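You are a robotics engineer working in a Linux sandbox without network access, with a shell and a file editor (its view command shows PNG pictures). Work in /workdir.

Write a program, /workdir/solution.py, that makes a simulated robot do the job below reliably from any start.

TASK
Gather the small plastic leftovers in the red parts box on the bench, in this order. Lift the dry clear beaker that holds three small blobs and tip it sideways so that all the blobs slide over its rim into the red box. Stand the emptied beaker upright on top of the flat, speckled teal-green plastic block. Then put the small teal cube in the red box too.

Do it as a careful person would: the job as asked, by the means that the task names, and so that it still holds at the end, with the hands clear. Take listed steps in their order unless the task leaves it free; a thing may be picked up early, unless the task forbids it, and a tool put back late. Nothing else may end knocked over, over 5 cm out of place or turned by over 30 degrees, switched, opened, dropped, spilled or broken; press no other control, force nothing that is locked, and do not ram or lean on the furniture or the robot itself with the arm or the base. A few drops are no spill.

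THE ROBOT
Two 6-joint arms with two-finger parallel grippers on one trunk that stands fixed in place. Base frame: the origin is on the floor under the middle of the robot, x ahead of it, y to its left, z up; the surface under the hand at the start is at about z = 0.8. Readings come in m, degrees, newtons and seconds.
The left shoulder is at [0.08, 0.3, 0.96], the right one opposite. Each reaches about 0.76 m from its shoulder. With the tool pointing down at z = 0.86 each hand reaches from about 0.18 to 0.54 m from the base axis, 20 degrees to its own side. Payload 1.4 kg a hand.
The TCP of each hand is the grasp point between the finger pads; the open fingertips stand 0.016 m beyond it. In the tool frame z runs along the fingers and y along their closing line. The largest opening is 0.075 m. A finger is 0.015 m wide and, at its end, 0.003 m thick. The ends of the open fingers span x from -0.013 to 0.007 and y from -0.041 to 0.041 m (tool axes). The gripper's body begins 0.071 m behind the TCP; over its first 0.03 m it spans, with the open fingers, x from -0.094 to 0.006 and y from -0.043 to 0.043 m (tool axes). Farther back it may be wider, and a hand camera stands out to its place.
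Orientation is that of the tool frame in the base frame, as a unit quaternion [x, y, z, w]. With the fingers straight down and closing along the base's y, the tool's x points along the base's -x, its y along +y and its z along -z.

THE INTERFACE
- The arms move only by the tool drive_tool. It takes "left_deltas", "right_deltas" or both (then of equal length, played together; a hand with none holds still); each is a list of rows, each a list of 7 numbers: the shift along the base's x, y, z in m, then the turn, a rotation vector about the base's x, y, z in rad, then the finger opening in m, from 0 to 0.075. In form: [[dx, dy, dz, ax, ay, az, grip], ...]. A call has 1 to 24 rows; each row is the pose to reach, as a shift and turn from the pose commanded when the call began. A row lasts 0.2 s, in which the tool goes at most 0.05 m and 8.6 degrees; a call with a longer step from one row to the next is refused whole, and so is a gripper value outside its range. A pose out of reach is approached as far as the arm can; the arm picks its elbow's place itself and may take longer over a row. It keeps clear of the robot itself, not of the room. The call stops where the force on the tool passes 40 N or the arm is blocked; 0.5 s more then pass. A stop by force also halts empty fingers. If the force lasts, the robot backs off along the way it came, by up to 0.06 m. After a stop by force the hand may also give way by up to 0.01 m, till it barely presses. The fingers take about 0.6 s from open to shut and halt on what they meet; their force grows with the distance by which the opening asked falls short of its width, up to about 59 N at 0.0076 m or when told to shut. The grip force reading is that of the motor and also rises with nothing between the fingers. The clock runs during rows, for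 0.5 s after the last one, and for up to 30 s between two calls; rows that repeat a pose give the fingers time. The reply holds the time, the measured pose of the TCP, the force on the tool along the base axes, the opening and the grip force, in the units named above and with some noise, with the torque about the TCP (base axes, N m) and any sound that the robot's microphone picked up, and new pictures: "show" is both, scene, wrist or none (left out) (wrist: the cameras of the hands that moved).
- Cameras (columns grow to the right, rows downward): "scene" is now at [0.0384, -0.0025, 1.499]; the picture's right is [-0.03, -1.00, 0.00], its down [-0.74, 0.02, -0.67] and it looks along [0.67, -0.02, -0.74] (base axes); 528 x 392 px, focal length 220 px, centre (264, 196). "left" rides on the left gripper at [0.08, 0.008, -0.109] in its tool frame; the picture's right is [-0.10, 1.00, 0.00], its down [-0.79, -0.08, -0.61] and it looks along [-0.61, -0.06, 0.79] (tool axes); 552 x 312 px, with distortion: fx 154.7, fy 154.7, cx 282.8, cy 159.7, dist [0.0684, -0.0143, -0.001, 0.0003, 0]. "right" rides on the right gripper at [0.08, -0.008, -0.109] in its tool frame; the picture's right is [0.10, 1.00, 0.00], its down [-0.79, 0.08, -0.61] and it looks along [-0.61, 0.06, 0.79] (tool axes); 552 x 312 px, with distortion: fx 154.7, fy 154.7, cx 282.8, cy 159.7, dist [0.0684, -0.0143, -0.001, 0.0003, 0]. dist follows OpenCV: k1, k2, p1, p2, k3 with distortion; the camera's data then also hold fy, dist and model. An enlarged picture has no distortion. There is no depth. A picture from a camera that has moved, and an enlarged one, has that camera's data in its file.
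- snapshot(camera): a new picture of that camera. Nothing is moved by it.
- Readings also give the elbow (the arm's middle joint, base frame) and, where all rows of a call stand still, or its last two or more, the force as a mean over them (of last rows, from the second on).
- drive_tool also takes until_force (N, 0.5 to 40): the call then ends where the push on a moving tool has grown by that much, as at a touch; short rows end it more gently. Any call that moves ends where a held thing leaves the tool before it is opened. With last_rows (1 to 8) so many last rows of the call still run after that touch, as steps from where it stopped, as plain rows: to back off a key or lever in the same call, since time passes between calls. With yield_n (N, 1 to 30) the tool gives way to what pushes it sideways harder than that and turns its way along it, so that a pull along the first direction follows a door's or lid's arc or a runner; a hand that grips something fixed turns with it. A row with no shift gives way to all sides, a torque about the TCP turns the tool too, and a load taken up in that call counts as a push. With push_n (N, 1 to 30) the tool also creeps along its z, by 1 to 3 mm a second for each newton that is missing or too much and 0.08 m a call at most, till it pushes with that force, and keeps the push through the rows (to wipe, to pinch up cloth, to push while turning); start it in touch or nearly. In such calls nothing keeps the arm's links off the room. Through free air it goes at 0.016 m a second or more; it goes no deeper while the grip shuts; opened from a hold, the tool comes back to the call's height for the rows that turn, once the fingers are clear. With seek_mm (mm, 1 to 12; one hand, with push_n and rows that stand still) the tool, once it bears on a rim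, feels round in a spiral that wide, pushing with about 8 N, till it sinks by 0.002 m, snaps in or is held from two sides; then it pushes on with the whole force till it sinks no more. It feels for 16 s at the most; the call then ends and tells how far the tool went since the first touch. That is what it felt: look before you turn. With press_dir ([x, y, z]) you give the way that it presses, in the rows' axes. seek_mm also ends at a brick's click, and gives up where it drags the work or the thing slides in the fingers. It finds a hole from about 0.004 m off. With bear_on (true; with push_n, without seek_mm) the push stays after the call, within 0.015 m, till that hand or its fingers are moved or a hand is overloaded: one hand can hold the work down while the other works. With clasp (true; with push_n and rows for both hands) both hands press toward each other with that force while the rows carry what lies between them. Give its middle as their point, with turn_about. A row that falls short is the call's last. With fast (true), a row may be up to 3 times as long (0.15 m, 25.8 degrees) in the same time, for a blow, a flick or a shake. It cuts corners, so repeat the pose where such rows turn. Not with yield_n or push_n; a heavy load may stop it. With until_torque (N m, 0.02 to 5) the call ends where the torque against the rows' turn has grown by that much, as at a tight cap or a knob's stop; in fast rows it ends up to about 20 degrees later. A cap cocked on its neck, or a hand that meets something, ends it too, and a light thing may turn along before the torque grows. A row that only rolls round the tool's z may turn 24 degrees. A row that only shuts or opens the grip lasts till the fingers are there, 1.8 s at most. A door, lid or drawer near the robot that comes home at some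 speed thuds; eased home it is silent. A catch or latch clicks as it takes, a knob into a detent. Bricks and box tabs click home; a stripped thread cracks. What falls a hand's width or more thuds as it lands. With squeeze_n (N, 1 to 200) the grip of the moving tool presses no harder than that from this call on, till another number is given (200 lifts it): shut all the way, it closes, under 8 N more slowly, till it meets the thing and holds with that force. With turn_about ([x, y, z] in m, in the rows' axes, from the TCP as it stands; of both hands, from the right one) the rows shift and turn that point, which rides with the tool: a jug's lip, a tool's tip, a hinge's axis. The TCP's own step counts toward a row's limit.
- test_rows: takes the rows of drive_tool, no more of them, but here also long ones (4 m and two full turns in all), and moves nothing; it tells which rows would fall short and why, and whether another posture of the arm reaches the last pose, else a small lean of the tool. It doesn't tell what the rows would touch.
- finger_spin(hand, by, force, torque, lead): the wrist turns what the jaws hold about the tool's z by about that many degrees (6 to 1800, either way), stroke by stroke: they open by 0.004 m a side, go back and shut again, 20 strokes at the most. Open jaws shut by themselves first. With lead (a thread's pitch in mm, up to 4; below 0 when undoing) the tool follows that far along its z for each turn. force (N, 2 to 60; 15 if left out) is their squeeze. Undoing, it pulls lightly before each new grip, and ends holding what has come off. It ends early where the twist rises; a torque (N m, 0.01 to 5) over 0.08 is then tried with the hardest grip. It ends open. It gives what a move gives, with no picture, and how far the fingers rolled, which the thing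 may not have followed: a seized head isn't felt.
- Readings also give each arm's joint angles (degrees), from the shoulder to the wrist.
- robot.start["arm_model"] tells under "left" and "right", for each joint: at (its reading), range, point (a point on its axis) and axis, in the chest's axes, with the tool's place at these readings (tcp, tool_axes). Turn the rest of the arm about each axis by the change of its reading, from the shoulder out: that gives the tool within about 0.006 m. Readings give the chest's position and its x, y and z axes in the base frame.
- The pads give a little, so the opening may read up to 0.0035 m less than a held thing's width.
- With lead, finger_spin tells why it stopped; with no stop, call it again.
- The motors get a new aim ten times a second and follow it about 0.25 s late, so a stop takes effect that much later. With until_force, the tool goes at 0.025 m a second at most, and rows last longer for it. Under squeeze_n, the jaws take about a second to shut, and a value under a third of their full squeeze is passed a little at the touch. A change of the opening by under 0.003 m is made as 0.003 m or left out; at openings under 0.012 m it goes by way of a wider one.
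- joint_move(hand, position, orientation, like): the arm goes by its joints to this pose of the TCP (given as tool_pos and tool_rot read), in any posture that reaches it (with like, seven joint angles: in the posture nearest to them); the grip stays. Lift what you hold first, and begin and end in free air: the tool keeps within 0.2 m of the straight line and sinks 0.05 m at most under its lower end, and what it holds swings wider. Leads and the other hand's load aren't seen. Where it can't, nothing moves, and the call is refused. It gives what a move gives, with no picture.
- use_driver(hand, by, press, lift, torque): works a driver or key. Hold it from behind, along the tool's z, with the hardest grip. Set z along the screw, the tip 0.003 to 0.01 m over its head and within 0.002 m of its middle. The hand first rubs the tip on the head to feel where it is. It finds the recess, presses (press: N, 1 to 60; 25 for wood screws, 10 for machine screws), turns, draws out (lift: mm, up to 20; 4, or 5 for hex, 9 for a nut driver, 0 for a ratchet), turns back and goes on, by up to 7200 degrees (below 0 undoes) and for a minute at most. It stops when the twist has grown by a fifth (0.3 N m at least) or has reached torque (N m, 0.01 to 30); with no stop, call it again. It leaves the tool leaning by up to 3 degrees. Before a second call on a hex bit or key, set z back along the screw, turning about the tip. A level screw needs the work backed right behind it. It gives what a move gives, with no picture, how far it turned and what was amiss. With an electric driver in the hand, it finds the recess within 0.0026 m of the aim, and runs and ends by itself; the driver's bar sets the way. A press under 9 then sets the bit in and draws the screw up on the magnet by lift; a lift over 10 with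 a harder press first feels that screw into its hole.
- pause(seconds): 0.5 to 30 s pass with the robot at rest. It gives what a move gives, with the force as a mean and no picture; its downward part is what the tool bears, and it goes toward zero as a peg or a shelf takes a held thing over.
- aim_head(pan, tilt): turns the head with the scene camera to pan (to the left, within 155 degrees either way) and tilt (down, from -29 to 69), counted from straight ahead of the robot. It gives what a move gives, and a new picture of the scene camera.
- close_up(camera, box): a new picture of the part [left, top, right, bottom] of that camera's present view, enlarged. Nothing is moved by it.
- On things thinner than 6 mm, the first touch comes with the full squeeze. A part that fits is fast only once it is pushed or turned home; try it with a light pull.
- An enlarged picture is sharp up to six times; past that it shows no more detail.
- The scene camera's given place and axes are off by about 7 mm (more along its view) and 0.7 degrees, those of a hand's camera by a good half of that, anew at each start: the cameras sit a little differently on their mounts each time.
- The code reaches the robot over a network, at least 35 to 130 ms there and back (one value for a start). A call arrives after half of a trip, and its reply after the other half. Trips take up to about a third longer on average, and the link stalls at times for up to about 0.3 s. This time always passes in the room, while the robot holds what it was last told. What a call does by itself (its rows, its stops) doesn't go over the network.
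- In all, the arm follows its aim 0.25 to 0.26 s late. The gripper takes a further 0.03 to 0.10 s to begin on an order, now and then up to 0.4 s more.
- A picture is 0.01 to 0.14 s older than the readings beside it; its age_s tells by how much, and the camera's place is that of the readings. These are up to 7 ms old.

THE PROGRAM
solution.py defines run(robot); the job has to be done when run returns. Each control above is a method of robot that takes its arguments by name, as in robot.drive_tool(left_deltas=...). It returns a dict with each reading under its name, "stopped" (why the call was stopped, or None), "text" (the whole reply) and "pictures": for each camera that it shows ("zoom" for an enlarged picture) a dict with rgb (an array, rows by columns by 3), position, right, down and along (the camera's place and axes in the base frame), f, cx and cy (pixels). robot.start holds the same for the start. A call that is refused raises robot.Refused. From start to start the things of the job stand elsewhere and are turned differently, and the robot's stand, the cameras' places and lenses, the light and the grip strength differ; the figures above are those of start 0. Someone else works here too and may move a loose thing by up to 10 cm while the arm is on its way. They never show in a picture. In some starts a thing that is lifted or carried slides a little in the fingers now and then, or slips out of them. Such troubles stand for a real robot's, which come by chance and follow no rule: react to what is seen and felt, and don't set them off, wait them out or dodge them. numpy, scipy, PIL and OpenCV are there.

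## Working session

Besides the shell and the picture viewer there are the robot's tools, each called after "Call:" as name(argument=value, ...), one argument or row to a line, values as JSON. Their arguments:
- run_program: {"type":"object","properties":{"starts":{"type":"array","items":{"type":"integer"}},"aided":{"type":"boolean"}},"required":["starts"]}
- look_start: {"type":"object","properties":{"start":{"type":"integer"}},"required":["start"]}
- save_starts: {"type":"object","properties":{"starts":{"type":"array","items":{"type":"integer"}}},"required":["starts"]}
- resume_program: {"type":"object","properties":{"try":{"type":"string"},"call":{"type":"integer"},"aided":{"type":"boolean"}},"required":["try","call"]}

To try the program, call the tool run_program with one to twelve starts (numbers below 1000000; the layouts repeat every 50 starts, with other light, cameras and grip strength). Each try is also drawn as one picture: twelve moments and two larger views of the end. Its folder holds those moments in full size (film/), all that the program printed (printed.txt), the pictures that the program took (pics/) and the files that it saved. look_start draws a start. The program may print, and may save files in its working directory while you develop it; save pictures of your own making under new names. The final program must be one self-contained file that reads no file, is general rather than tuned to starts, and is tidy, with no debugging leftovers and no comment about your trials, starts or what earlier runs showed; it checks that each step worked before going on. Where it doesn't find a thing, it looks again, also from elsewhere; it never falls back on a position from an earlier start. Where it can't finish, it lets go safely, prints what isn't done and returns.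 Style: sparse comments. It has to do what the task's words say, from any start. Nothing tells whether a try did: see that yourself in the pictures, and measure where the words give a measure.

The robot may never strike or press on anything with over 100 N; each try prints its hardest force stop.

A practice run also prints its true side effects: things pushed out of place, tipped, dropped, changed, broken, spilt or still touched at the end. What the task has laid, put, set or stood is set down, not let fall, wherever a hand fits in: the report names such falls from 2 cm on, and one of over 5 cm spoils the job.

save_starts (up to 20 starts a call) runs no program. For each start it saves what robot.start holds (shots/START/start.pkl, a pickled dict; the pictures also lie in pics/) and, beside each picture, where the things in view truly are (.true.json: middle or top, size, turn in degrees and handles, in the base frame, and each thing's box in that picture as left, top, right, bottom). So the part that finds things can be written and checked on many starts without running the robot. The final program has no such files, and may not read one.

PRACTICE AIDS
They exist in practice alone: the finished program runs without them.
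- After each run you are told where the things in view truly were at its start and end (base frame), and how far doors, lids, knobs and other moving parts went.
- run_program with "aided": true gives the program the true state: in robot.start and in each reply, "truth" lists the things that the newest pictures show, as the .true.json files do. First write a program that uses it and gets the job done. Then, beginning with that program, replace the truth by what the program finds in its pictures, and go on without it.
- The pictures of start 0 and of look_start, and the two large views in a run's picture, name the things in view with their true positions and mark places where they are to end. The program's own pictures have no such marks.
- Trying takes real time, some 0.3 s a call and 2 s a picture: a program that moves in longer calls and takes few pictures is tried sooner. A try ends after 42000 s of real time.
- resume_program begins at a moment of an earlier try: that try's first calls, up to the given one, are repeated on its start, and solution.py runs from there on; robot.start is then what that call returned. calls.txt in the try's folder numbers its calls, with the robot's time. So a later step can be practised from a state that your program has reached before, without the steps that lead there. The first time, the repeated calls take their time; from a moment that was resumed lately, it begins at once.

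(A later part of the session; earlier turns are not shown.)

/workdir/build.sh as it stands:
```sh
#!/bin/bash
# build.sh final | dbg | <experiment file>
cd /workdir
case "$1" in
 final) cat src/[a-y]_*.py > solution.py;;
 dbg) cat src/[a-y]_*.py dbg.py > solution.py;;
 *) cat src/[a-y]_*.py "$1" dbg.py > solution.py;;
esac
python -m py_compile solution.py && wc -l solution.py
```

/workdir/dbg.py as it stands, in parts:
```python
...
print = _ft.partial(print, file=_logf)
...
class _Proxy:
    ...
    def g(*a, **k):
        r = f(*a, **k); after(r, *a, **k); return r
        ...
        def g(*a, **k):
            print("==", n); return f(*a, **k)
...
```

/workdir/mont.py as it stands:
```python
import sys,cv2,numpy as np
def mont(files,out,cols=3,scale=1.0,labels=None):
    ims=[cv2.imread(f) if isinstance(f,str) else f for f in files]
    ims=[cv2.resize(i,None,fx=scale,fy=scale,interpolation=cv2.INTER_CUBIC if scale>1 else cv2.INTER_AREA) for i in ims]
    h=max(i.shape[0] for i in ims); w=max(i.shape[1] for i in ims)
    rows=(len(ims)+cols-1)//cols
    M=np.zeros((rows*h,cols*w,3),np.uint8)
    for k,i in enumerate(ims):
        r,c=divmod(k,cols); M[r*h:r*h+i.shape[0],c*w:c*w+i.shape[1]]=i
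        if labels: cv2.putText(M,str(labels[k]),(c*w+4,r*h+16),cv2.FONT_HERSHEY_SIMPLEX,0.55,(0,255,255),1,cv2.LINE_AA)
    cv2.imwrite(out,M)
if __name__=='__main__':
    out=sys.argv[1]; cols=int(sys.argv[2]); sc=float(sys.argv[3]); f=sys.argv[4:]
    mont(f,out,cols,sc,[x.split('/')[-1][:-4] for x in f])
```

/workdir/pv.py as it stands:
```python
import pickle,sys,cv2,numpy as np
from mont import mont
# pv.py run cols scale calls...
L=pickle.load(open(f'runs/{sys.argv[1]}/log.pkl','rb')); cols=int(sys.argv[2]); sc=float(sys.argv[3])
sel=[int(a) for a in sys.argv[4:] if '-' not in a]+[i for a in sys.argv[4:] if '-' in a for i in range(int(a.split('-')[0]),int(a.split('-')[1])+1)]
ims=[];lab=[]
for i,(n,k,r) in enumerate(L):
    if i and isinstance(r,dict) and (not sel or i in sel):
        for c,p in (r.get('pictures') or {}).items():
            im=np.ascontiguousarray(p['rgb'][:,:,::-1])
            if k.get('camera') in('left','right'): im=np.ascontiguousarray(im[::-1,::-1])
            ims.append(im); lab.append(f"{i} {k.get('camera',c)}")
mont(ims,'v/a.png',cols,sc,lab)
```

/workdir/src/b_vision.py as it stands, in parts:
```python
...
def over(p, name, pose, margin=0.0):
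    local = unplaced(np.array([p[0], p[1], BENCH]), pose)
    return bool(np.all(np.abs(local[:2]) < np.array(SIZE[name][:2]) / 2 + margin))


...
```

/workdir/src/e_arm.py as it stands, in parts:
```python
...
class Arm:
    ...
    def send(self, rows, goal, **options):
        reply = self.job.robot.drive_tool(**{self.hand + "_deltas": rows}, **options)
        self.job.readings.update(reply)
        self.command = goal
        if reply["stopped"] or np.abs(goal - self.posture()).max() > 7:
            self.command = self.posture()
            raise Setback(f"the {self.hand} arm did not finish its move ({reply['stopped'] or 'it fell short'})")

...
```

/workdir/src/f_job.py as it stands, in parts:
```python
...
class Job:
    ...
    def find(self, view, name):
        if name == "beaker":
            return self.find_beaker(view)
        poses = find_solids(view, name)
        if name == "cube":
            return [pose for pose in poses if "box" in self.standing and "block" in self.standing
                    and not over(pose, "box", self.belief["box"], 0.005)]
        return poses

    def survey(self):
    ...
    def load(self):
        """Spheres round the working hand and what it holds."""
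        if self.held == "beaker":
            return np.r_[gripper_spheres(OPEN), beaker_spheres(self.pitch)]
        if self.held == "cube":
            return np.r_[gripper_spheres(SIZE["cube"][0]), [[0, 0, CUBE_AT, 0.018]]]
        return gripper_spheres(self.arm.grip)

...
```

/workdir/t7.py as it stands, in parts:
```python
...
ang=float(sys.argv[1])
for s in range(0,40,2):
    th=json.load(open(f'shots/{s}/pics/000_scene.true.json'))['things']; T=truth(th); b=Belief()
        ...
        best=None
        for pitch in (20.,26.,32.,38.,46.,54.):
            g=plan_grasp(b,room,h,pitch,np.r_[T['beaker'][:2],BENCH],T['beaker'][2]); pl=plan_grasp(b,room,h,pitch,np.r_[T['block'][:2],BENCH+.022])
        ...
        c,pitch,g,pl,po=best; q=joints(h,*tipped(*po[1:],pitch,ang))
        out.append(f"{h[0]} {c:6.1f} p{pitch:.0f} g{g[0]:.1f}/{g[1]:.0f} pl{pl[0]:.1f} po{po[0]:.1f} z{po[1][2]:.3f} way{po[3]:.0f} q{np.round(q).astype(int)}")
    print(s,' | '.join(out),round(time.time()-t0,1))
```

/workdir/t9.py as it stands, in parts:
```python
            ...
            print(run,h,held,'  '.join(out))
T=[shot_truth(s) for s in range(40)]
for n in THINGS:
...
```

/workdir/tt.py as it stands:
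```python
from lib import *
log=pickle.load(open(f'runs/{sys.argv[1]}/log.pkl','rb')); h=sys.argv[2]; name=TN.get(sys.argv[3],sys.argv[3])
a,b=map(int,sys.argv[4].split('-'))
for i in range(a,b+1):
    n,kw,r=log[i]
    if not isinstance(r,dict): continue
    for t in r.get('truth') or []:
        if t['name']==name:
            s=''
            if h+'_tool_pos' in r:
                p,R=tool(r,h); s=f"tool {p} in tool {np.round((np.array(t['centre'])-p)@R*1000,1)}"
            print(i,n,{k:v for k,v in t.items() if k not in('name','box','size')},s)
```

```bash
cd /workdir && export OMP_NUM_THREADS=1 OPENBLAS_NUM_THREADS=1 && python - <<'E'
s=open('src/f_job.py').read()
old=s[s.index('        if name == "cube":\n            return [pose for pose in poses if "box"'):s.index('        return poses\n')]
s=s.replace(old,'''        if name == "cube":
            for other in ("box", "block"):
                poses = [p for p in poses if other in self.standing and not over(p, other, self.belief[other], 0.005)]
''')
open('src/f_job.py','w').write(s)
s=open('t7.py').read()
s=s.replace('range(0,40,2)','range(40)').replace('(20.,26.,32.,38.,46.,54.)','PITCHES')
s=s.replace('''out.append(f"{h[0]} {c:6.1f} p{pitch:.0f} g{g[0]:.1f}/{g[1]:.0f} pl{pl[0]:.1f} po{po[0]:.1f} z{po[1][2]:.3f} way{po[3]:.0f} q{np.round(q).astype(int)}")''','''out.append(f"{h[0]} {c:.0f} p{pitch:.0f} g{g[0]:.0f} pl{pl[0]:.0f} po{po[0]:.0f} z{po[1][2]-.8:.3f} w{po[3]:.0f}")''')
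open('t7.py','w').write(s)
E
python t7.py 120; ./build.sh dbg
```

```text
0 l 2 p26 g1 pl0 po2 z0.121 w-60 | r 1 p26 g1 pl0 po1 z0.103 w40 1.7
1 l 13 p26 g1 pl0 po12 z0.157 w-100 | r 2 p26 g1 pl0 po1 z0.103 w-40 1.6
2 l 2 p26 g1 pl0 po1 z0.121 w60 | r 1 p32 g1 pl0 po1 z0.121 w-50 1.5
3 l 1 p32 g0 pl0 po1 z0.121 w50 | r 4 p26 g4 pl0 po0 z0.103 w-40 1.0
4 l 1 p32 g0 pl0 po1 z0.121 w50 | r 1 p32 g0 pl0 po1 z0.121 w-50 1.6
5 l 8 p26 g1 pl0 po7 z0.139 w-100 | r 2 p26 g1 pl0 po2 z0.121 w-50 1.9
6 l 2 p32 g0 pl0 po2 z0.139 w50 | r 2 p38 g1 pl0 po1 z0.121 w40 1.8
7 l 4 p26 g1 pl0 po4 z0.139 w60 | r 2 p32 g0 pl0 po2 z0.121 w50 1.7
8 l 3 p26 g1 pl0 po2 z0.121 w-50 | r 3 p26 g1 pl0 po2 z0.121 w-40 1.3
9 l 1021 p26 g1 pl0 po1020 z0.139 w100 | r 2 p26 g1 pl0 po1 z0.121 w-60 1.1
10 l 7 p26 g1 pl0 po7 z0.121 w60 | r none 0.7
11 l 8 p26 g1 pl0 po7 z0.139 w-100 | r 8 p32 g4 pl0 po4 z0.121 w50 1.7
12 l 8 p32 g0 pl0 po8 z0.139 w-100 | r 3 p26 g1 pl0 po2 z0.121 w-50 1.6
13 l 1 p32 g0 pl0 po1 z0.121 w-50 | r 2 p32 g0 pl0 po1 z0.121 w50 1.4
14 l 2 p26 g1 pl0 po1 z0.121 w-60 | r 1 p26 g1 pl0 po1 z0.103 w40 1.7
15 l 6 p26 g1 pl0 po5 z0.139 w60 | r 1 p32 g0 pl0 po1 z0.121 w-50 1.6
16 l 2 p26 g1 pl0 po2 z0.121 w-60 | r 2 p26 g1 pl0 po1 z0.103 w40 1.0
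17 l 4 p26 g2 pl0 po2 z0.121 w60 | r 1 p32 g0 pl0 po1 z0.121 w-50 1.8
18 l 13 p26 g1 pl0 po12 z0.157 w100 | r 1 p32 g0 pl0 po1 z0.121 w-50 1.6
19 l 8 p26 g1 pl0 po7 z0.139 w-100 | r 2 p32 g0 pl0 po2 z0.121 w40 1.6
20 l 4 p26 g2 pl0 po2 z0.121 w-60 | r 2 p32 g0 pl0 po2 z0.121 w50 1.7
21 l 3 p26 g2 pl0 po1 z0.121 w60 | r 4 p26 g4 pl0 po0 z0.103 w-40 1.3
22 l 11 p26 g1 pl0 po11 z0.157 w100 | r 2 p26 g1 pl0 po1 z0.121 w-60 1.6
23 l 4 p26 g1 pl0 po3 z0.139 w60 | r 2 p26 g1 pl0 po1 z0.103 w40 1.6
24 l 3 p26 g1 pl0 po3 z0.139 w60 | r 2 p32 g0 pl0 po2 z0.121 w50 1.3
25 l 10 p26 g1 pl0 po8 z0.139 w100 | r 1 p26 g1 pl0 po1 z0.121 w-50 1.5
26 l 4 p26 g1 pl0 po3 z0.121 w-50 | r 3 p32 g1 pl0 po2 z0.121 w50 1.7
27 l 1 p32 g0 pl0 po1 z0.121 w-50 | r 2 p26 g1 pl0 po1 z0.103 w40 1.8
28 l 21 p26 g7 pl0 po14 z0.157 w100 | r 4 p26 g3 pl0 po1 z0.121 w-50 0.5
29 l 6 p26 g3 pl0 po3 z0.139 w-60 | r 1 p32 g0 pl0 po1 z0.121 w-50 1.9
30 l 10 p26 g1 pl0 po9 z0.139 w-100 | r 2 p26 g1 pl0 po1 z0.121 w60 2.2
31 l 10 p26 g1 pl0 po9 z0.139 w100 | r 8 p26 g1 pl4 po4 z0.139 w60 1.4
32 l 2019 p26 g1 pl0 po2018 z0.121 w40 | r 5 p26 g1 pl0 po4 z0.139 w-60 2.0
33 l 11 p26 g1 pl0 po10 z0.139 w100 | r 7 p26 g4 pl1 po2 z0.121 w50 1.2
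34 l 12 p26 g1 pl0 po11 z0.157 w-100 | r 2 p32 g0 pl0 po2 z0.121 w50 1.3
35 l 4 p26 g1 pl0 po3 z0.139 w60 | r 2 p26 g1 pl0 po1 z0.103 w40 1.5
36 l 2018 p38 g0 pl0 po2018 z0.121 w-40 | r 4 p26 g1 pl0 po4 z0.139 w-60 1.7
37 l 6 p26 g1 pl0 po6 z0.121 w-60 | r 2 p26 g1 pl0 po1 z0.121 w-60 1.3
38 l 2 p26 g1 pl0 po1 z0.121 w-60 | r 1 p38 g0 pl0 po1 z0.121 w40 1.4
39 l 2 p26 g1 pl0 po1 z0.121 w-60 | r 2 p32 g1 pl0 po2 z0.121 w50 1.4
1356 solution.py
```

Call:
run_program(
  starts=[10,1,3,5,11,28],
  aided=true,
)

```text
start 10: the program ran to its end; ended at 208 s after 114 calls; force stops 0; side effects: purge was dropped, not set down; purge was dropped, not set down; purge was dropped, not set down; picture: runs/011_start10/film.png
truly, at the start (base frame, m): lab beaker middle [0.703, 0.119, 0.847], turned -152.0 degrees; red parts box middle [0.673, -0.088, 0.83], turned -47.0 degrees; printed block middle [0.447, 0.085, 0.811], turned -33.0 degrees; test cube middle [0.345, 0.028, 0.812], turned -69.0 degrees; laptop lid middle [0.554, -0.386, 0.813], turned to -0.0 degrees (shut 0.0, open 125.0); laptop middle [0.554, -0.386, 0.805], turned -90.0 degrees; sponge middle [0.66, 0.23, 0.816]; printed bracket middle [0.615, -0.114, 0.821], turned -47.0 degrees; used print sheet middle [0.718, 0.425, 0.801], turned -90.0 degrees; cable comb middle [0.687, -0.103, 0.811], turned -22.0 degrees; printed bracket middle [0.703, -0.032, 0.821], turned 3.0 degrees
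truly, at the end (base frame, m): lab beaker middle [0.459, 0.077, 0.869], turned -164.0 degrees; red parts box middle [0.674, -0.088, 0.83], turned -47.0 degrees; purge blob middle [0.659, -0.074, 0.805], turned 155.0 degrees; purge blob middle [0.676, -0.062, 0.808], turned 82.0 degrees; printed block middle [0.447, 0.085, 0.811], turned -33.0 degrees; test cube middle [0.665, -0.134, 0.815], turned -56.0 degrees; laptop lid middle [0.554, -0.386, 0.813], turned to -0.0 degrees (shut 0.0, open 125.0); laptop middle [0.554, -0.386, 0.805], turned -90.0 degrees
truly, parts that move: laptop lid turns from 0 (shut) to 125 (open) degrees: -0 at the start, -0 to -0 on the way, -0 at the end; pliers handle turns from 0 (shut) to 28 (open) degrees: 0 at the start, 0 to 0 on the way, 0 at the end
Setback: a blob is still in the beaker | Setback: a blob is still in the beaker

start 1: the program ran to its end; ended at 347 s after 198 calls; force stops 0; side effects: beaker tipped; picture: runs/011_start1/film.png
truly, at the start (base frame, m): lab beaker middle [0.497, -0.002, 0.847], turned 103.0 degrees; red parts box middle [0.607, -0.244, 0.83], turned -71.0 degrees; printed block middle [0.476, 0.119, 0.811], turned 28.0 degrees; test cube middle [0.318, -0.063, 0.812], turned 94.0 degrees; printed bracket middle [0.544, -0.244, 0.821], turned -71.0 degrees; cable comb middle [0.613, -0.263, 0.811], turned -46.0 degrees; laptop lid middle [0.504, -0.536, 0.813], turned to -0.0 degrees (shut 0.0, open 125.0); laptop middle [0.504, -0.536, 0.805], turned -90.0 degrees; printed bracket middle [0.657, -0.206, 0.821], turned -21.0 degrees; used print sheet middle [0.668, 0.275, 0.801], turned -90.0 degrees; sponge middle [0.61, 0.08, 0.816]; printed pot middle [0.705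, 0.44, 0.822], turned -90.0 degrees; sanding block middle [0.61, 0.615, 0.815], turned 0.0 degrees; printed gear middle [0.778, 0.435, 0.81], turned -90.0 degrees
truly, at the end (base frame, m): lab beaker middle [0.652, 0.165, 0.835], turned 128.0 degrees; red parts box middle [0.607, -0.244, 0.83], turned -71.0 degrees; printed block middle [0.476, 0.119, 0.811], turned 28.0 degrees; test cube middle [0.318, -0.063, 0.812], turned 94.0 degrees; laptop lid middle [0.504, -0.536, 0.813], turned to -0.0 degrees (shut 0.0, open 125.0); laptop middle [0.504, -0.536, 0.805], turned -90.0 degrees; printed bracket middle [0.544, -0.244, 0.821], turned -71.0 degrees; cable comb middle [0.613, -0.263, 0.811], turned -45.0 degrees; sanding block middle [0.61, 0.615, 0.815], turned 0.0 degrees
truly, parts that move: laptop lid turns from 0 (shut) to 125 (open) degrees: -0 at the start, -0 to -0 on the way, -0 at the end; pliers handle turns from 0 (shut) to 28 (open) degrees: 0 at the start, 0 to 0 on the way, 0 at the end
Setback: a blob is still in the beaker | Setback: a blob is still in the beaker | Setback: cannot find the beaker | Setback: cannot find the beaker | Setback: cannot find the beaker | Setback: cannot find the beaker | Setback: cannot find the beaker | Setback: cannot find the beaker | Setback: cannot find the beaker | Setback: cannot find the beaker | Setback: cannot find the beaker | Not done: st

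start 3: the program ran to its end; ended at 210 s after 111 calls; force stops 0; side effects: none; picture: runs/011_start3/film.png
truly, at the start (base frame, m): lab beaker middle [0.636, 0.125, 0.847], turned -30.0 degrees; red parts box middle [0.524, -0.068, 0.83], turned -166.0 degrees; printed block middle [0.444, 0.265, 0.811], turned 89.0 degrees; test cube middle [0.376, -0.002, 0.812], turned -93.0 degrees; laptop lid middle [0.504, -0.386, 0.813], turned to -0.0 degrees (shut 0.0, open 125.0); laptop middle [0.504, -0.386, 0.805], turned -90.0 degrees; sponge middle [0.61, 0.23, 0.816]; printed bracket middle [0.558, -0.121, 0.821], turned -116.0 degrees; cable comb middle [0.505, -0.073, 0.811], turned -141.0 degrees; used print sheet middle [0.668, 0.425, 0.801], turned -90.0 degrees; printed bracket middle [0.529, -0.005, 0.821], turned -166.0 degrees; glue stick middle [0.81, 0.25, 0.848], turned -90.0 degrees; printed pot middle [0.705, 0.59, 0.822], turned -90.0 degrees
truly, at the end (base frame, m): lab beaker middle [0.448, 0.265, 0.869], turned -18.0 degrees; red parts box middle [0.524, -0.068, 0.83], turned -166.0 degrees; purge blob middle [0.567, -0.04, 0.805], turned 101.0 degrees; printed block middle [0.444, 0.265, 0.811], turned 89.0 degrees; test cube middle [0.531, -0.098, 0.82], turned -126.0 degrees; laptop lid middle [0.504, -0.386, 0.813], turned to -0.0 degrees (shut 0.0, open 125.0); laptop middle [0.504, -0.386, 0.805], turned -90.0 degrees; sponge middle [0.61, 0.23, 0.816]; used print sheet middle [0.668, 0.425, 0.801], turned -90.0 degrees
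truly, parts that move: laptop lid turns from 0 (shut) to 125 (open) degrees: -0 at the start, -0 to -0 on the way, -0 at the end; pliers handle turns from 0 (shut) to 28 (open) degrees: 0 at the start, 0 to 0 on the way, 0 at the end
Setback: a blob is still in the beaker | Setback: a blob is still in the beaker

start 5: the program ran to its end; ended at 203 s after 113 calls; force stops 0; side effects: none; picture: runs/011_start5/film.png
truly, at the start (base frame, m): lab beaker middle [0.578, 0.048, 0.847], turned -33.0 degrees; red parts box middle [0.635, -0.149, 0.83], turned 116.0 degrees; printed block middle [0.423, 0.222, 0.811], turned -113.0 degrees; test cube middle [0.398, -0.156, 0.812], turned -63.0 degrees; laptop lid middle [0.504, -0.436, 0.813], turned to -0.0 degrees (shut 0.0, open 125.0); laptop middle [0.504, -0.436, 0.805], turned -90.0 degrees; printed bracket middle [0.59, -0.193, 0.821], turned 166.0 degrees; sponge middle [0.61, 0.18, 0.816]; cable comb middle [0.626, -0.131, 0.811], turned 141.0 degrees; used print sheet middle [0.668, 0.375, 0.801], turned -90.0 degrees; printed bracket middle [0.698, -0.141, 0.821], turned 116.0 degrees; printed pot middle [0.705, 0.54, 0.822], turned -90.0 degrees; glue stick middle [0.81, 0.2, 0.848], turned -90.0 degrees
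truly, at the end (base frame, m): lab beaker middle [0.424, 0.222, 0.869], turned 4.0 degrees; red parts box middle [0.636, -0.149, 0.83], turned 116.0 degrees; printed block middle [0.423, 0.222, 0.811], turned -113.0 degrees; test cube middle [0.59, -0.145, 0.815], turned -60.0 degrees; laptop lid middle [0.504, -0.436, 0.813], turned to -0.0 degrees (shut 0.0, open 125.0); laptop middle [0.504, -0.436, 0.805], turned -90.0 degrees; printed bracket middle [0.59, -0.193, 0.821], turned 165.0 degrees; used print sheet middle [0.668, 0.375, 0.801], turned -90.0 degrees; sponge middle [0.61, 0.18, 0.816]
truly, parts that move: laptop lid turns from 0 (shut) to 125 (open) degrees: -0 at the start, -0 to -0 on the way, -0 at the end; pliers handle turns from 0 (shut) to 28 (open) degrees: 0 at the start, 0 to 0 on the way, 0 at the end
Setback: a blob is still in the beaker | Setback: a blob is still in the beaker

start 11: the program ran to its end; ended at 569 s after 318 calls; force stops 0; side effects: none; picture: runs/011_start11/film.png
truly, at the start (base frame, m): lab beaker middle [0.591, 0.076, 0.847], turned -63.0 degrees; red parts box middle [0.687, -0.066, 0.83], turned 92.0 degrees; printed block middle [0.379, 0.096, 0.811], turned -42.0 degrees; test cube middle [0.523, -0.068, 0.812], turned -167.0 degrees; laptop lid middle [0.554, -0.386, 0.813], turned to -0.0 degrees (shut 0.0, open 125.0); laptop middle [0.554, -0.386, 0.805], turned -90.0 degrees; sponge middle [0.66, 0.23, 0.816]; printed bracket middle [0.628, -0.088, 0.821], turned 142.0 degrees; used print sheet middle [0.718, 0.425, 0.801], turned -90.0 degrees; cable comb middle [0.686, -0.046, 0.811], turned 117.0 degrees; printed bracket middle [0.748, -0.084, 0.821], turned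 92.0 degrees
truly, at the end (base frame, m): lab beaker middle [0.363, 0.11, 0.869], turned -80.0 degrees; red parts box middle [0.687, -0.066, 0.83], turned 92.0 degrees; printed block middle [0.379, 0.095, 0.811], turned -43.0 degrees; test cube middle [0.523, -0.068, 0.812], turned -167.0 degrees; laptop lid middle [0.554, -0.386, 0.813], turned to -0.0 degrees (shut 0.0, open 125.0); laptop middle [0.554, -0.386, 0.805], turned -90.0 degrees
truly, parts that move: laptop lid turns from 0 (shut) to 125 (open) degrees: -0 at the start, -0 to -0 on the way, -0 at the end; pliers handle turns from 0 (shut) to 28 (open) degrees: 0 at the start, 0 to 0 on the way, 0 at the end
Setback: a blob is still in the beaker | Setback: a blob is still in the beaker | Setback: the beaker is not where it was | Setback: the left hand finds nothing to set its load on | Setback: the left hand finds nothing to set its load on | Setback: the beaker is not where it was | Setback: the block is not where it was | Setback: the beaker is not where it was | Setback: the beaker is not where it

start 28: the program ran to its end; ended at 69 s after 58 calls; force stops 0; side effects: none; picture: runs/011_start28/film.png
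truly, at the start (base frame, m): lab beaker middle [0.71, 0.012, 0.847], turned -115.0 degrees; red parts box middle [0.671, -0.186, 0.83], turned -13.0 degrees; printed block middle [0.476, 0.074, 0.811], turned 117.0 degrees; test cube middle [0.439, -0.139, 0.812], turned 112.0 degrees; printed bracket middle [0.638, -0.24, 0.821], turned -13.0 degrees; laptop lid middle [0.554, -0.486, 0.813], turned to -0.0 degrees (shut 0.0, open 125.0); laptop middle [0.554, -0.486, 0.805], turned -90.0 degrees; printed bracket middle [0.665, -0.123, 0.821], turned 37.0 degrees; cable comb middle [0.69, -0.191, 0.811], turned 12.0 degrees; sponge middle [0.66, 0.13, 0.816]; used print sheet middle [0.718, 0.325, 0.801], turned -90.0 degrees; printed pot middle [0.755, 0.49, 0.822], turned -90.0 degrees
truly, at the end (base frame, m): lab beaker middle [0.71, 0.012, 0.847], turned -115.0 degrees; red parts box middle [0.671, -0.186, 0.83], turned -13.0 degrees; printed block middle [0.476, 0.074, 0.811], turned 117.0 degrees; test cube middle [0.439, -0.139, 0.812], turned 112.0 degrees; laptop lid middle [0.554, -0.486, 0.813], turned to -0.0 degrees (shut 0.0, open 125.0); laptop middle [0.554, -0.486, 0.805], turned -90.0 degrees; printed bracket middle [0.638, -0.24, 0.821], turned -13.0 degrees
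truly, parts that move: laptop lid turns from 0 (shut) to 125 (open) degrees: -0 at the start, -0 to -0 on the way, -0 at the end; pliers handle turns from 0 (shut) to 28 (open) degrees: 0 at the start, 0 to 0 on the way, 0 at the end
Setback: the beaker does not show | Setback: the beaker does not show | Setback: the beaker does not show | Setback: there is no safe way to handle the beaker | Setback: there is no safe way to handle the beaker | Setback: there is no safe way to handle the beaker | Setback: there is no safe way to handle the beaker | Setback: there is no safe way to handle the beaker | Setback: there is no safe w
```

```bash
cd /workdir && cat runs/011_start10/printed.txt | head -5; grep -n -A22 "== pour" runs/011_start10/log.txt | cut -c1-200 | head -24; grep -E "^  pour" runs/011_*/log.txt; python tt.py 011_start10 left "purge blob" 20-36 | cut -c1-150 | grep drive
```

```text
Setback: a blob is still in the beaker | Setback: a blob is still in the beaker
34:== pour
35-  pour 7.5 [ 0.02  -0.     0.139] (np.float64(-52.87902120194248), np.float64(-90.0))
36-#24 t43.3 l n9 d[ -25.6 -141.2   53.8] p[0.667, -0.0203, 1.0204] q[ 29  52  45  17  87 -36] F[-4.2, 3.1, -1.0] gap 0.0678 29.6 
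37-#25 close_up
38-#26 t46.2 l n10 d[  6.1  -9.8 -22.3] p[0.6752, -0.0322, 0.9966] q[ 33  52  61  -9  98 -56] F[3.3, -1.3, 0.0] gap 0.0678 29.7 
39-#27 close_up
40-#28 snapshot
41-  agree {'box': [0.98, 0.0, 81.0]} J [ 0.2  0.6 -0.8  2.6 -0.2 -4.1] L [ 0.2  0.2 -0.   1.4  0.  -0.3]
42-#29 t50.0 l n13 d[ -8.6 -20.7 -19. ] p[0.6691, -0.053, 0.9822] q[ 38  62  68 -44 108 -88] F[-1.7, 1.5, 1.3] gap 0.0678 29.2 
43-  settled [-0.4  1.5 -0.3] side -0.3 [-0.2  0.2  0.3]
44-#30 t55.2 l n23 d[-16.9  -8.2  12.1] p[0.6525, -0.0642, 0.9882] q[  38   73   65  -66  104 -116] F[-4.2, 3.3, 1.8] gap 0.0675 28.3 
45-#31 t59.2 l n17 d[23.4 29.8 27.8] p[0.672, -0.0344, 0.9977] q[ 33  52  61  -7  97 -54] F[2.5, -3.2, -3.9] gap 0.0675 28.7 
46-#32 close_up
47-#33 t61.5 l n7 d[-3.4  9.7  2.3] p[0.668, -0.0238, 1.0263] q[ 30  51  47  14  87 -37] F[-6.4, 3.5, -3.2] gap 0.0675 28.1 
48-#34 close_up
49-Setback: a blob is still in the beaker
50-#35 pause
51-#36 t68.1 l n20 d[-286.9  476.2   60.4] p[0.3824, 0.4498, 1.0841] q[-25 -21 115  28  90   0] F[4.4, 1.2, 1.9] gap 0.0675 28.5 
52-#37 close_up
53-#38 close_up
54-  survey {'box': [0.663, -0.09, 132.918], 'block': [0.439, 0.084, 146.874], 'cube': [0.338, 0.027, 17.697]} 0.0 False
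55:== pour
56-  pour 16.7 [-0.     0.02   0.157] (np.float64(-52.94092731128821), np.float64(-100.0))
57-#39 t73.7 l n21 d[ 288.  -511.8  -46.5] p[0.6692, -0.0569, 1.0371] q[ 31  55  41  12  86 -34] F[-10.0, 6.1, -3.9] gap 0.0678 29.0 
runs/011_start1/log.txt:  pour 1.6 [ 0.02  -0.02   0.103] (np.float64(-43.87162848720803), np.float64(-40.0))
runs/011_start1/log.txt:  pour 2.1 [ 0.02  -0.     0.121] (np.float64(-33.74478643556436), np.float64(-40.0))
runs/011_start1/log.txt:  pour 6.9 [0.04  0.06  0.139] (np.float64(-34.023618827880576), np.float64(-40.0))
runs/011_start10/log.txt:  pour 7.5 [ 0.02  -0.     0.139] (np.float64(-52.87902120194248), np.float64(-90.0))
runs/011_start10/log.txt:  pour 16.7 [-0.     0.02   0.157] (np.float64(-52.94092731128821), np.float64(-100.0))
runs/011_start10/log.txt:  pour 1034.4 [ 0.02  -0.02   0.157] (np.float64(-62.96872752158517), np.float64(-100.0))
runs/011_start10/log.txt:  pour 16.7 [-0.     0.02   0.157] (np.float64(-52.96872752158517), np.float64(-100.0))
runs/011_start11/log.txt:  pour 7.0 [0.02  0.    0.139] (np.float64(-40.24077406620323), np.float64(-100.0))
runs/011_start11/log.txt:  pour 8.9 [ 0.02  -0.     0.157] (np.float64(-50.252361819780916), np.float64(-100.0))
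runs/011_start11/log.txt:  pour 10.9 [-0.02   0.04   0.157] (np.float64(-0.24381230418126876), np.float64(100.0))
runs/011_start3/log.txt:  pour 1.2 [-0.02  -0.02   0.121] (np.float64(-8.428091971626635), np.float64(50.0))
runs/011_start3/log.txt:  pour 2.7 [0.02  0.04  0.139] (np.float64(-78.42038649550969), np.float64(-40.0))
runs/011_start3/log.txt:  pour 7.8 [-0.04   0.04   0.139] (np.float64(1.5640899694494408), np.float64(40.0))
runs/011_start5/log.txt:  pour 2.1 [0.02  0.    0.121] (np.float64(-24.886285069236095), np.float64(-50.0))
runs/011_start5/log.txt:  pour 2.9 [0.02  0.06  0.121] (np.float64(-24.73782788943854), np.float64(-40.0))
runs/011_start5/log.txt:  pour 5.4 [0.02  0.06  0.139] (np.float64(-24.830848003681098), np.float64(-40.0))
```

```bash
cd /workdir && grep -n -A32 "== stand_beaker" runs/011_start1/log.txt | cut -c1-200 | head -34
```

```text
94:== stand_beaker
95-#68 t132.5 r n15 d[ 19.1 153.8 -36.2] p[0.5148, -0.012, 0.9816] q[33 33 67 39 92  2] F[-1.4, -2.0, -0.8] gap 0.068 27.7 
96-#69 snapshot
97-  agree {'box': [1.0, 0.0, 21.0], 'block': [0.83, 0.0, 36.0]} J [ 0.1 -0.4  0.8 -0.5 -0.1  0.3] L [-0.1 -0.   0.   0.8 -0.8 -1.7]
98-#70 t134.7 r n6 d[-44.9 130.8  -7.1] p[0.4722, 0.1201, 0.963] q[46 33 83  7 90  0] F[2.4, 2.8, -0.2] gap 0.068 28.0 
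99-#71 t137.1 r n9 d[  3.6  -2.4 -58.3] p[0.4735, 0.119, 0.9187] q[46 36 89 -2 90  0] F[-0.1, 0.2, 1.3] gap 0.068 27.9 
100-#72 snapshot
101-  agree {'block': [1.0, 0.0, 13.0]} J [ 0.1 -0.3  0.9 -0.6 -0.   0.3] L [-0.1 -0.   0.  -0.4 -0.9 -2.2]
102-#73 close_up
103-#74 t138.9 r n5 d[  3.1   0.4 -12.5] p[0.4779, 0.1219, 0.9135] q[45 37 90 -5 90  0] F[-0.8, 0.2, 1.9] gap 0.068 28.0 
104-#75 t140.1 r n3 d[ 0.  -1.9 -5.1] p[0.479, 0.1221, 0.9133] q[45 37 90 -5 90  0] F[-1.2, -0.1, 2.5] gap 0.068 27.9 
105-  settled [1.4 2.5 6. ] side 0.8 [ 0.9 -0.7  0.2]
106-#76 t141.5 r n4 d[ 0.3 -1.9 -2.4] p[0.4797, 0.122, 0.9131] q[45 37 89 -5 90  0] F[-4.0, -3.1, 2.2] gap 0.068 27.8 
107-#77 t144.1 r n5 d[0. 0. 0.] p[0.4789, 0.123, 0.914] q[45 37 89 -5 90  0] F[0.4, 0.1, 0.8] gap 0.0751 0.1 
108-#78 t147.2 r n13 d[-20.7 -20.2  18.5] p[0.4588, 0.0983, 0.9108] q[45 31 98 -8 90  0] F[3.0, 2.9, -0.7] gap 0.0751 0.1 
109-#79 t149.6 r n9 d[-33.9 -29.9  27.7] p[0.4293, 0.0697, 0.9436] q[ 45  20 107  -6  90   0] F[2.7, 2.2, -2.2] gap 0.0751 0.1 
110-#80 t151.0 r n4 d[ 1.9  1.9 46.8] p[0.428, 0.0694, 0.9839] q[ 45  17 102   3  90   0] F[0.5, -0.6, -4.0] gap 0.0751 0.2 
111-#81 t154.8 r n16 d[-104.1 -492.8   84.2] p[0.3256, -0.4225, 1.0736] q[-24 -11  95  65  90   0] F[-0.3, 1.4, -4.1] gap 0.0751 0.0 
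112-#82 close_up
113-#83 aim_head
114-#84 close_up
115-#85 aim_head
116-#86 close_up
117-#87 aim_head
118-#88 close_up
119-#89 t165.1 l n16 d[  50.7 -326.3  -39.9] p[0.3762, 0.099, 1.0351] q[32 12 78 66 88 -3] F[-4.4, 1.8, -3.2] gap 0.0751 0.1 
120-#90 snapshot
121-#91 t168.5 l n13 d[-51.1 327.7  39.2] p[0.328, 0.4252, 1.0736] q[-25 -10  94  65  90   0] F[1.5, 1.0, 1.7] gap 0.0751 0.1 
122-#92 t172.7 r n16 d[ 55.8 322.6 -37.9] p[0.379, -0.102, 1.0399] q[31 13 77 68 88 -3] F[-3.7, -2.3, -2.9] gap 0.0751 0.1 
123-#93 snapshot
124-#94 t176.1 r n13 d[ -54.6 -323.5   34.2] p[0.3257, -0.4237, 1.0731] q[-25 -10  95  65  90   0] F[0.9, -0.7, 1.7] gap 0.0751 0.0 
125-Setback: cannot find the beaker
126-#95 close_up
```

```bash
cd /workdir && python tt.py 011_start1 right beaker 18-82 | grep drive | sed 's/drive_tool//;s/centre//;s/foot_top_z//' | tr -d "{}':" | cut -c1-150
```

```text
18   [0.497, -0.002, 0.847], yaw 103.0, tilt 0,  [0.8, 0.895] tool [ 0.4787 -0.0305  0.8824] in tool [11.8  1.7 47.5]
19   [0.498, -0.002, 0.847], yaw 102.0, tilt 0,  [0.8, 0.895] tool [ 0.4983 -0.0006  0.8678] in tool [18.3 -0.5 10. ]
20   [0.498, -0.002, 0.847], yaw 102.0, tilt 0,  [0.8, 0.895] tool [ 0.4994 -0.0012  0.8662] in tool [17.   0.7  9. ]
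21   [0.499, -0.003, 0.848], yaw 101.0, tilt 0,  [0.8, 0.895] tool [ 0.4994 -0.0004  0.8662] in tool [16.6 -1.2  7.8]
22   [0.496, -0.005, 0.928], yaw 101.0, tilt 2,  [0.879, 0.977] tool [ 0.4958 -0.0029  0.9483] in tool [17.8 -1.6  9.9]
23   [0.586, -0.142, 0.956], yaw 2.0, tilt 34,  [0.896, 1.017] tool [ 0.5876 -0.1511  0.9735] in tool [15.8 -1.7 11.8]
25   [0.599, -0.149, 0.948], yaw 2.0, tilt 56,  [0.89, 1.006] tool [ 0.6005 -0.1636  0.96  ] in tool [15.1 -1.3 11.4]
28   [0.616, -0.174, 0.94], yaw 4.0, tilt 90,  [0.901, 0.978] tool [ 0.6182 -0.1922  0.9407] in tool [15.2 -1.  10.3]
29   [0.616, -0.194, 0.957], yaw 7.0, tilt 119,  [0.899, 1.014] tool [ 0.6199 -0.2112  0.9477] in tool [17.2 -2.1  9.8]
30   [0.616, -0.194, 0.957], yaw 7.0, tilt 119,  [0.899, 1.014] tool [ 0.6199 -0.2113  0.9477] in tool [17.3 -2.1  9.9]
31   [0.603, -0.147, 0.949], yaw 0.0, tilt 52,  [0.891, 1.007] tool [ 0.6028 -0.1582  0.9631] in tool [11.8 -2.3 13.4]
33   [0.595, -0.143, 0.961], yaw 0.0, tilt 32,  [0.901, 1.021] tool [ 0.5933 -0.1486  0.9787] in tool [11.8 -2.  14.3]
36   [0.595, -0.143, 0.968], yaw 0.0, tilt 32,  [0.908, 1.027] tool [ 0.5934 -0.1486  0.9854] in tool [11.7 -2.  14. ]
37   [0.387, -0.454, 1.064], yaw 20.0, tilt 9,  [1.009, 1.119] tool [ 0.3833 -0.4508  1.085 ] in tool [15.4 -1.4 15. ]
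40   [0.565, -0.153, 0.969], yaw 7.0, tilt 25,  [0.907, 1.031] tool [ 0.562  -0.1608  0.9966] in tool [16.6 -2.8 23.4]
42   [0.576, -0.155, 0.96], yaw 4.0, tilt 45,  [0.898, 1.021] tool [ 0.5748 -0.1729  0.9825] in tool [16.3 -1.6 23.6]
45   [0.595, -0.18, 0.951], yaw 3.0, tilt 78,  [0.905, 0.998] tool [ 0.5959 -0.2076  0.96  ] in tool [16.5 -1.1 23.9]
46   [0.6, -0.204, 0.966], yaw 8.0, tilt 114,  [0.908, 1.024] tool [ 0.602  -0.2322  0.9567] in tool [17.5 -1.8 24. ]
47   [0.6, -0.204, 0.966], yaw 8.0, tilt 114,  [0.908, 1.024] tool [ 0.602  -0.2322  0.9565] in tool [17.6 -1.7 24. ]
48   [0.575, -0.161, 0.947], yaw 2.0, tilt 42,  [0.885, 1.009] tool [ 0.5714 -0.1756  0.972 ] in tool [12.8 -2.6 26.1]
50   [0.566, -0.162, 0.958], yaw 5.0, tilt 24,  [0.896, 1.021] tool [ 0.5595 -0.1681  0.9874] in tool [14.1 -2.5 27.2]
53   [0.395, -0.457, 1.055], yaw 22.0, tilt 21,  [0.992, 1.117] tool [ 0.383  -0.4496  1.081 ] in tool [14.7 -1.5 25.6]
56   [0.502, -0.16, 0.978], yaw 6.0, tilt 24,  [0.915, 1.041] tool [ 0.4965 -0.1676  1.006 ] in tool [15.1 -1.5 25.4]
58   [0.514, -0.164, 0.97], yaw 2.0, tilt 44,  [0.908, 1.032] tool [ 0.511  -0.1812  0.9933] in tool [14.8 -1.3 25.1]
61   [0.533, -0.176, 0.967], yaw 1.0, tilt 76,  [0.919, 1.014] tool [ 0.5331 -0.2034  0.976 ] in tool [15.9 -0.7 24.1]
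62   [0.539, -0.2, 0.994], yaw 6.0, tilt 112,  [0.937, 1.051] tool [ 0.5408 -0.2288  0.9847] in tool [17.5 -1.8 24.7]
63   [0.539, -0.207, 0.997], yaw 8.0, tilt 120,  [0.936, 1.058] tool [ 0.5415 -0.2342  0.9836] in tool [18.3 -2.3 24.2]
64   [0.515, -0.156, 0.973], yaw 1.0, tilt 43,  [0.91, 1.035] tool [ 0.5108 -0.1709  0.9969] in tool [12.9 -2.1 25.3]
66   [0.503, -0.156, 0.979], yaw 5.0, tilt 24,  [0.916, 1.042] tool [ 0.4973 -0.163   1.0079] in tool [14.8 -2.2 26.3]
68   [0.522, -0.011, 0.944], yaw 75.0, tilt 6,  [0.892, 0.996] tool [ 0.5148 -0.012   0.9816] in tool [19.1 -2.4 33.1]
70   [0.483, 0.13, 0.925], yaw 92.0, tilt 20,  [0.863, 0.987] tool [0.4722 0.1201 0.963 ] in tool [24.2 -0.7 32.8]
71   [0.484, 0.129, 0.882], yaw 92.0, tilt 20,  [0.82, 0.944] tool [0.4735 0.119  0.9187] in tool [23.2 -0.2 31.9]
74   [0.489, 0.132, 0.877], yaw 92.0, tilt 21,  [0.814, 0.94] tool [0.4779 0.1219 0.9135] in tool [23.5 -0.6 31.7]
75   [0.49, 0.133, 0.877], yaw 93.0, tilt 22,  [0.814, 0.94] tool [0.479  0.1221 0.9133] in tool [23.2 -0.2 31.9]
76   [0.49, 0.133, 0.877], yaw 93.0, tilt 21,  [0.814, 0.94] tool [0.4797 0.122  0.9131] in tool [23.2  0.4 31.5]
77   [0.648, 0.174, 0.835], yaw 119.0, tilt 89,  [0.784, 0.886] tool [0.4789 0.123  0.914 ] in tool [-11.9 -85.2 173.3]
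78   [0.65, 0.171, 0.835], yaw 120.0, tilt 89,  [0.785, 0.885] tool [0.4588 0.0983 0.9108] in tool [-34.8 -84.3 198.2]
79   [0.652, 0.165, 0.835], yaw 128.0, tilt 87,  [0.788, 0.883] tool [0.4293 0.0697 0.9436] in tool [-25.6 -88.8 248.8]
80   [0.652, 0.165, 0.835], yaw 128.0, tilt 87,  [0.788, 0.883] tool [0.428  0.0694 0.9839] in tool [  7.3 -89.6 270.9]
81   [0.652, 0.165, 0.835], yaw 128.0, tilt 87,  [0.788, 0.883] tool [ 0.3256 -0.4225  1.0736] in tool [ 79.4 671.5 226.9]
```

```bash
cd /workdir && python pv.py 011_start1 3 0.8 22 24 29 31 72 73
```

```text
(no output)
```

View /workdir/v/a.png

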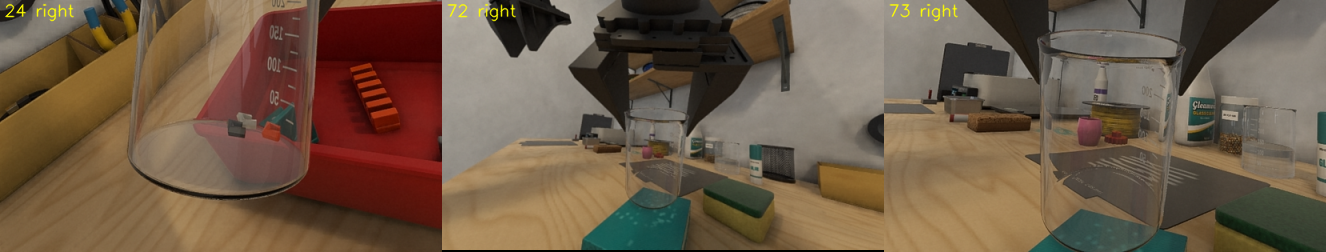

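```bash
cd /workdir && cat > t10.py <<'E'
from lib import *
ims=[];lab=[]
for run,calls in [('011_start1',[32,73]),('011_start3',[]),('011_start5',[]),('011_start10',[]),('011_start11',[])]:
    log=pickle.load(open(f'runs/{run}/log.pkl','rb'))
    z=[i for i,(n,k,r) in enumerate(log) if n=='close_up' and k['camera']!='scene']
    print(run,z)
    for i in calls or [z[-1] if run!='011_start11' else z[13]]:
        im=np.ascontiguousarray(log[i][2]['pictures']['zoom']['rgb'][::-1,::-1,::-1]); ims.append(im[:,116:436]); lab.append(f'{run[9:]} {i}')
mont(ims,'v/a.png',3,1.5,lab)
E
python t10.py
```

```text
011_start1 [15, 24, 26, 32, 34, 41, 43, 49, 51, 57, 59, 65, 67, 73]
011_start3 [17, 23, 25, 31, 33, 39, 41, 47, 49, 55, 57, 63, 65, 71]
011_start5 [17, 24, 26, 32, 34, 40, 42, 48, 50, 56, 58, 64, 66, 72]
011_start10 [15, 25, 27, 32, 34, 40, 42, 48, 50, 56, 58, 65, 67, 73]
011_start11 [15, 23, 25, 31, 33, 39, 41, 47, 49, 55, 57, 64, 66, 72, 126, 136, 153, 169, 206, 218]
```

View /workdir/v/a.png

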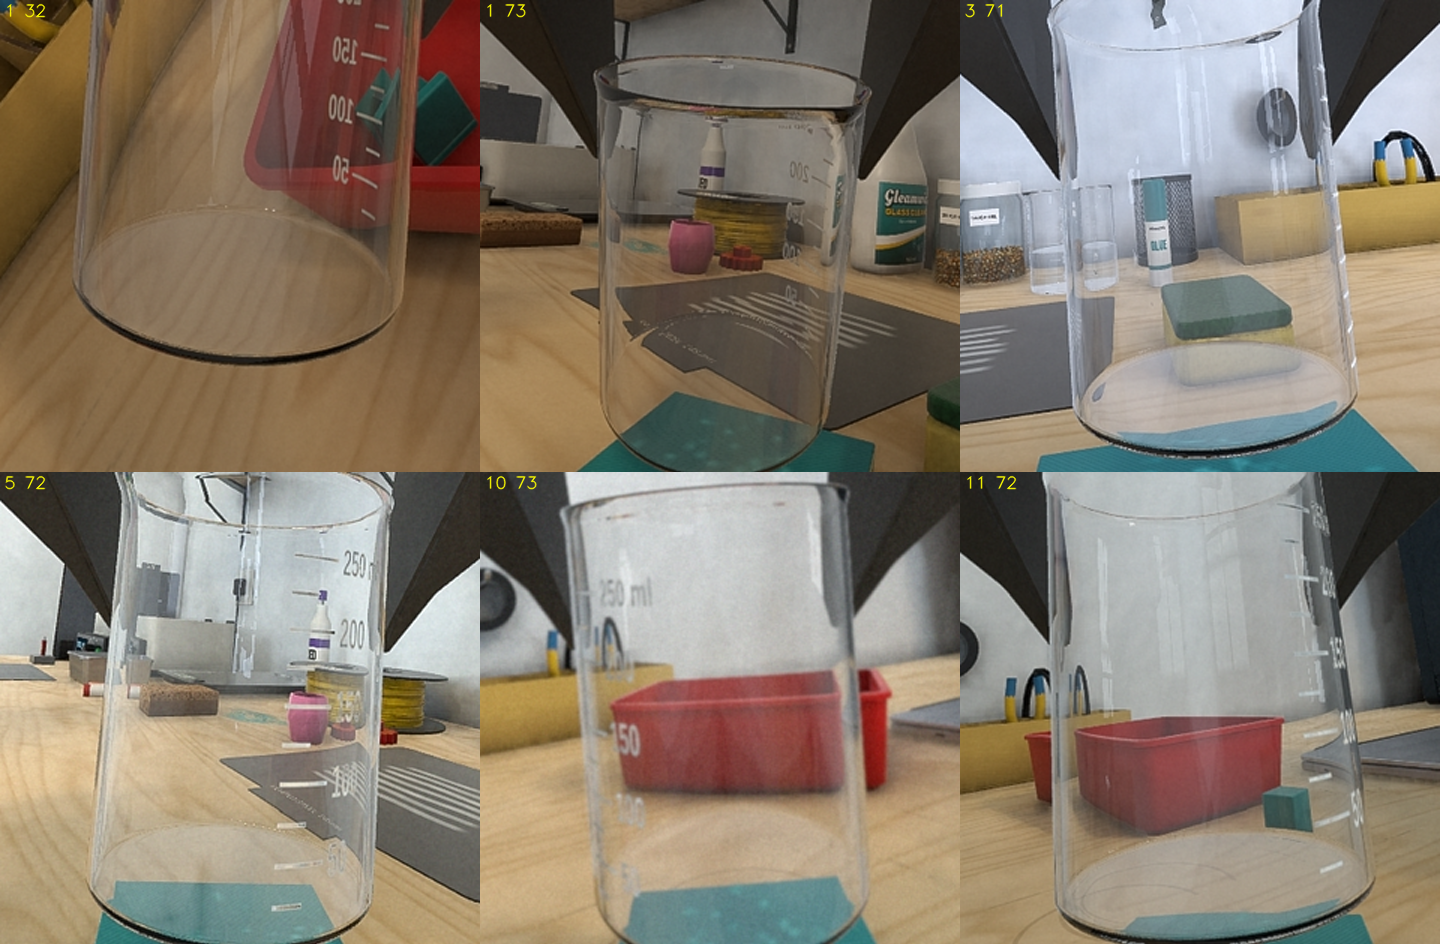

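```bash
cd /workdir && cat > t11.py <<'E'
from lib import *
for f in sorted(glob.glob('runs/01*/log.pkl')):
    log=pickle.load(open(f,'rb')); out=[]
    for i,(n,kw,r) in enumerate(log):
        if n=='drive_tool' and isinstance(r,dict):
            for t in r.get('truth') or []:
                if t['name']=='lab beaker' and t['tilt']>85 and t['centre'][2]>0.87: out.append((i,t['tilt'],t['foot_top_z'][0]))
    print(f[5:-8],out[:4])
E
python t11.py; python tt.py 011_start10 left beaker 20-36 | grep drive | sed 's/drive_tool//;s/centre//;s/foot_top_z//' | tr -d "{}':" | cut -c1-150; ls runs/011_start10 runs/011_start10/film; cat runs/011_start10/calls.txt | sed -n 28,32p | cut -c1-300
```

```text
010_start0 [(32, 92, 0.888), (33, 121, 0.894)]
010_start10 [(29, 88, 1.009), (30, 124, 0.998), (31, 124, 0.998)]
010_start18 [(29, 91, 0.91), (30, 119, 0.916), (31, 119, 0.916)]
011_start1 [(28, 90, 0.901), (29, 119, 0.899), (30, 119, 0.899), (46, 114, 0.908)]
011_start10 [(29, 92, 0.922), (30, 120, 0.919), (44, 92, 0.939), (45, 129, 0.943)]
011_start11 [(27, 92, 0.926), (28, 120, 0.929), (29, 120, 0.929), (43, 91, 0.939)]
011_start28 []
011_start3 [(27, 91, 0.911), (28, 120, 0.912), (29, 120, 0.912), (43, 92, 0.924)]
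011_start5 [(28, 92, 0.924), (29, 121, 0.926), (30, 121, 0.926), (44, 91, 0.918)]
20   [0.703, 0.119, 0.847], yaw -152.0, tilt 0,  [0.8, 0.895] tool [0.6952 0.1179 0.8784] in tool [23.5  4.8 21.7]
21   [0.703, 0.119, 0.847], yaw -152.0, tilt 0,  [0.8, 0.895] tool [0.6955 0.1178 0.8744] in tool [20.   4.7 19.6]
22   [0.703, 0.12, 0.848], yaw -152.0, tilt 0,  [0.8, 0.895] tool [0.6955 0.1174 0.8744] in tool [19.2  6.  18.8]
23   [0.699, 0.121, 0.918], yaw -152.0, tilt 2,  [0.868, 0.968] tool [0.6924 0.1176 0.9468] in tool [21.   6.7 19.9]
24   [0.686, -0.015, 0.995], yaw 166.0, tilt 34,  [0.927, 1.063] tool [ 0.667  -0.0203  1.0204] in tool [23.2  1.8 22.2]
26   [0.7, -0.025, 0.977], yaw 153.0, tilt 58,  [0.908, 1.046] tool [ 0.6752 -0.0322  0.9966] in tool [21.9 -2.8 23.7]
29   [0.698, -0.047, 0.976], yaw 122.0, tilt 92,  [0.922, 1.029] tool [ 0.6691 -0.053   0.9822] in tool [16.  -6.8 24.6]
30   [0.674, -0.067, 0.987], yaw 98.0, tilt 120,  [0.919, 1.056] tool [ 0.6525 -0.0642  0.9882] in tool [ 2.8 -9.2 19.5]
31   [0.689, -0.034, 0.98], yaw 153.0, tilt 56,  [0.911, 1.049] tool [ 0.672  -0.0344  0.9977] in tool [13.7 -6.3 19.3]
33   [0.683, -0.024, 1.007], yaw 166.0, tilt 36,  [0.938, 1.075] tool [ 0.668  -0.0238  1.0263] in tool [15.3 -1.3 19. ]
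36   [0.387, 0.451, 1.061], yaw -113.0, tilt 3,  [1.011, 1.111] tool [0.3824 0.4498 1.0841] in tool [17.1 -0.9 16.2]
runs/011_start10:
calls.txt
film
film.png
log.pkl
log.txt
pics
printed.txt
solution.py

runs/011_start10/film:
00_0s.png
01_17s.png
02_29s.png
03_46s.png
04_68s.png
05_81s.png
06_101s.png
07_114s.png
08_137s.png
09_162s.png
10_182s.png
11_208s.png
28 46.6 s snapshot
29 50.0 s drive_tool
30 55.2 s drive_tool
31 59.2 s drive_tool
32 59.2 s close_up
```

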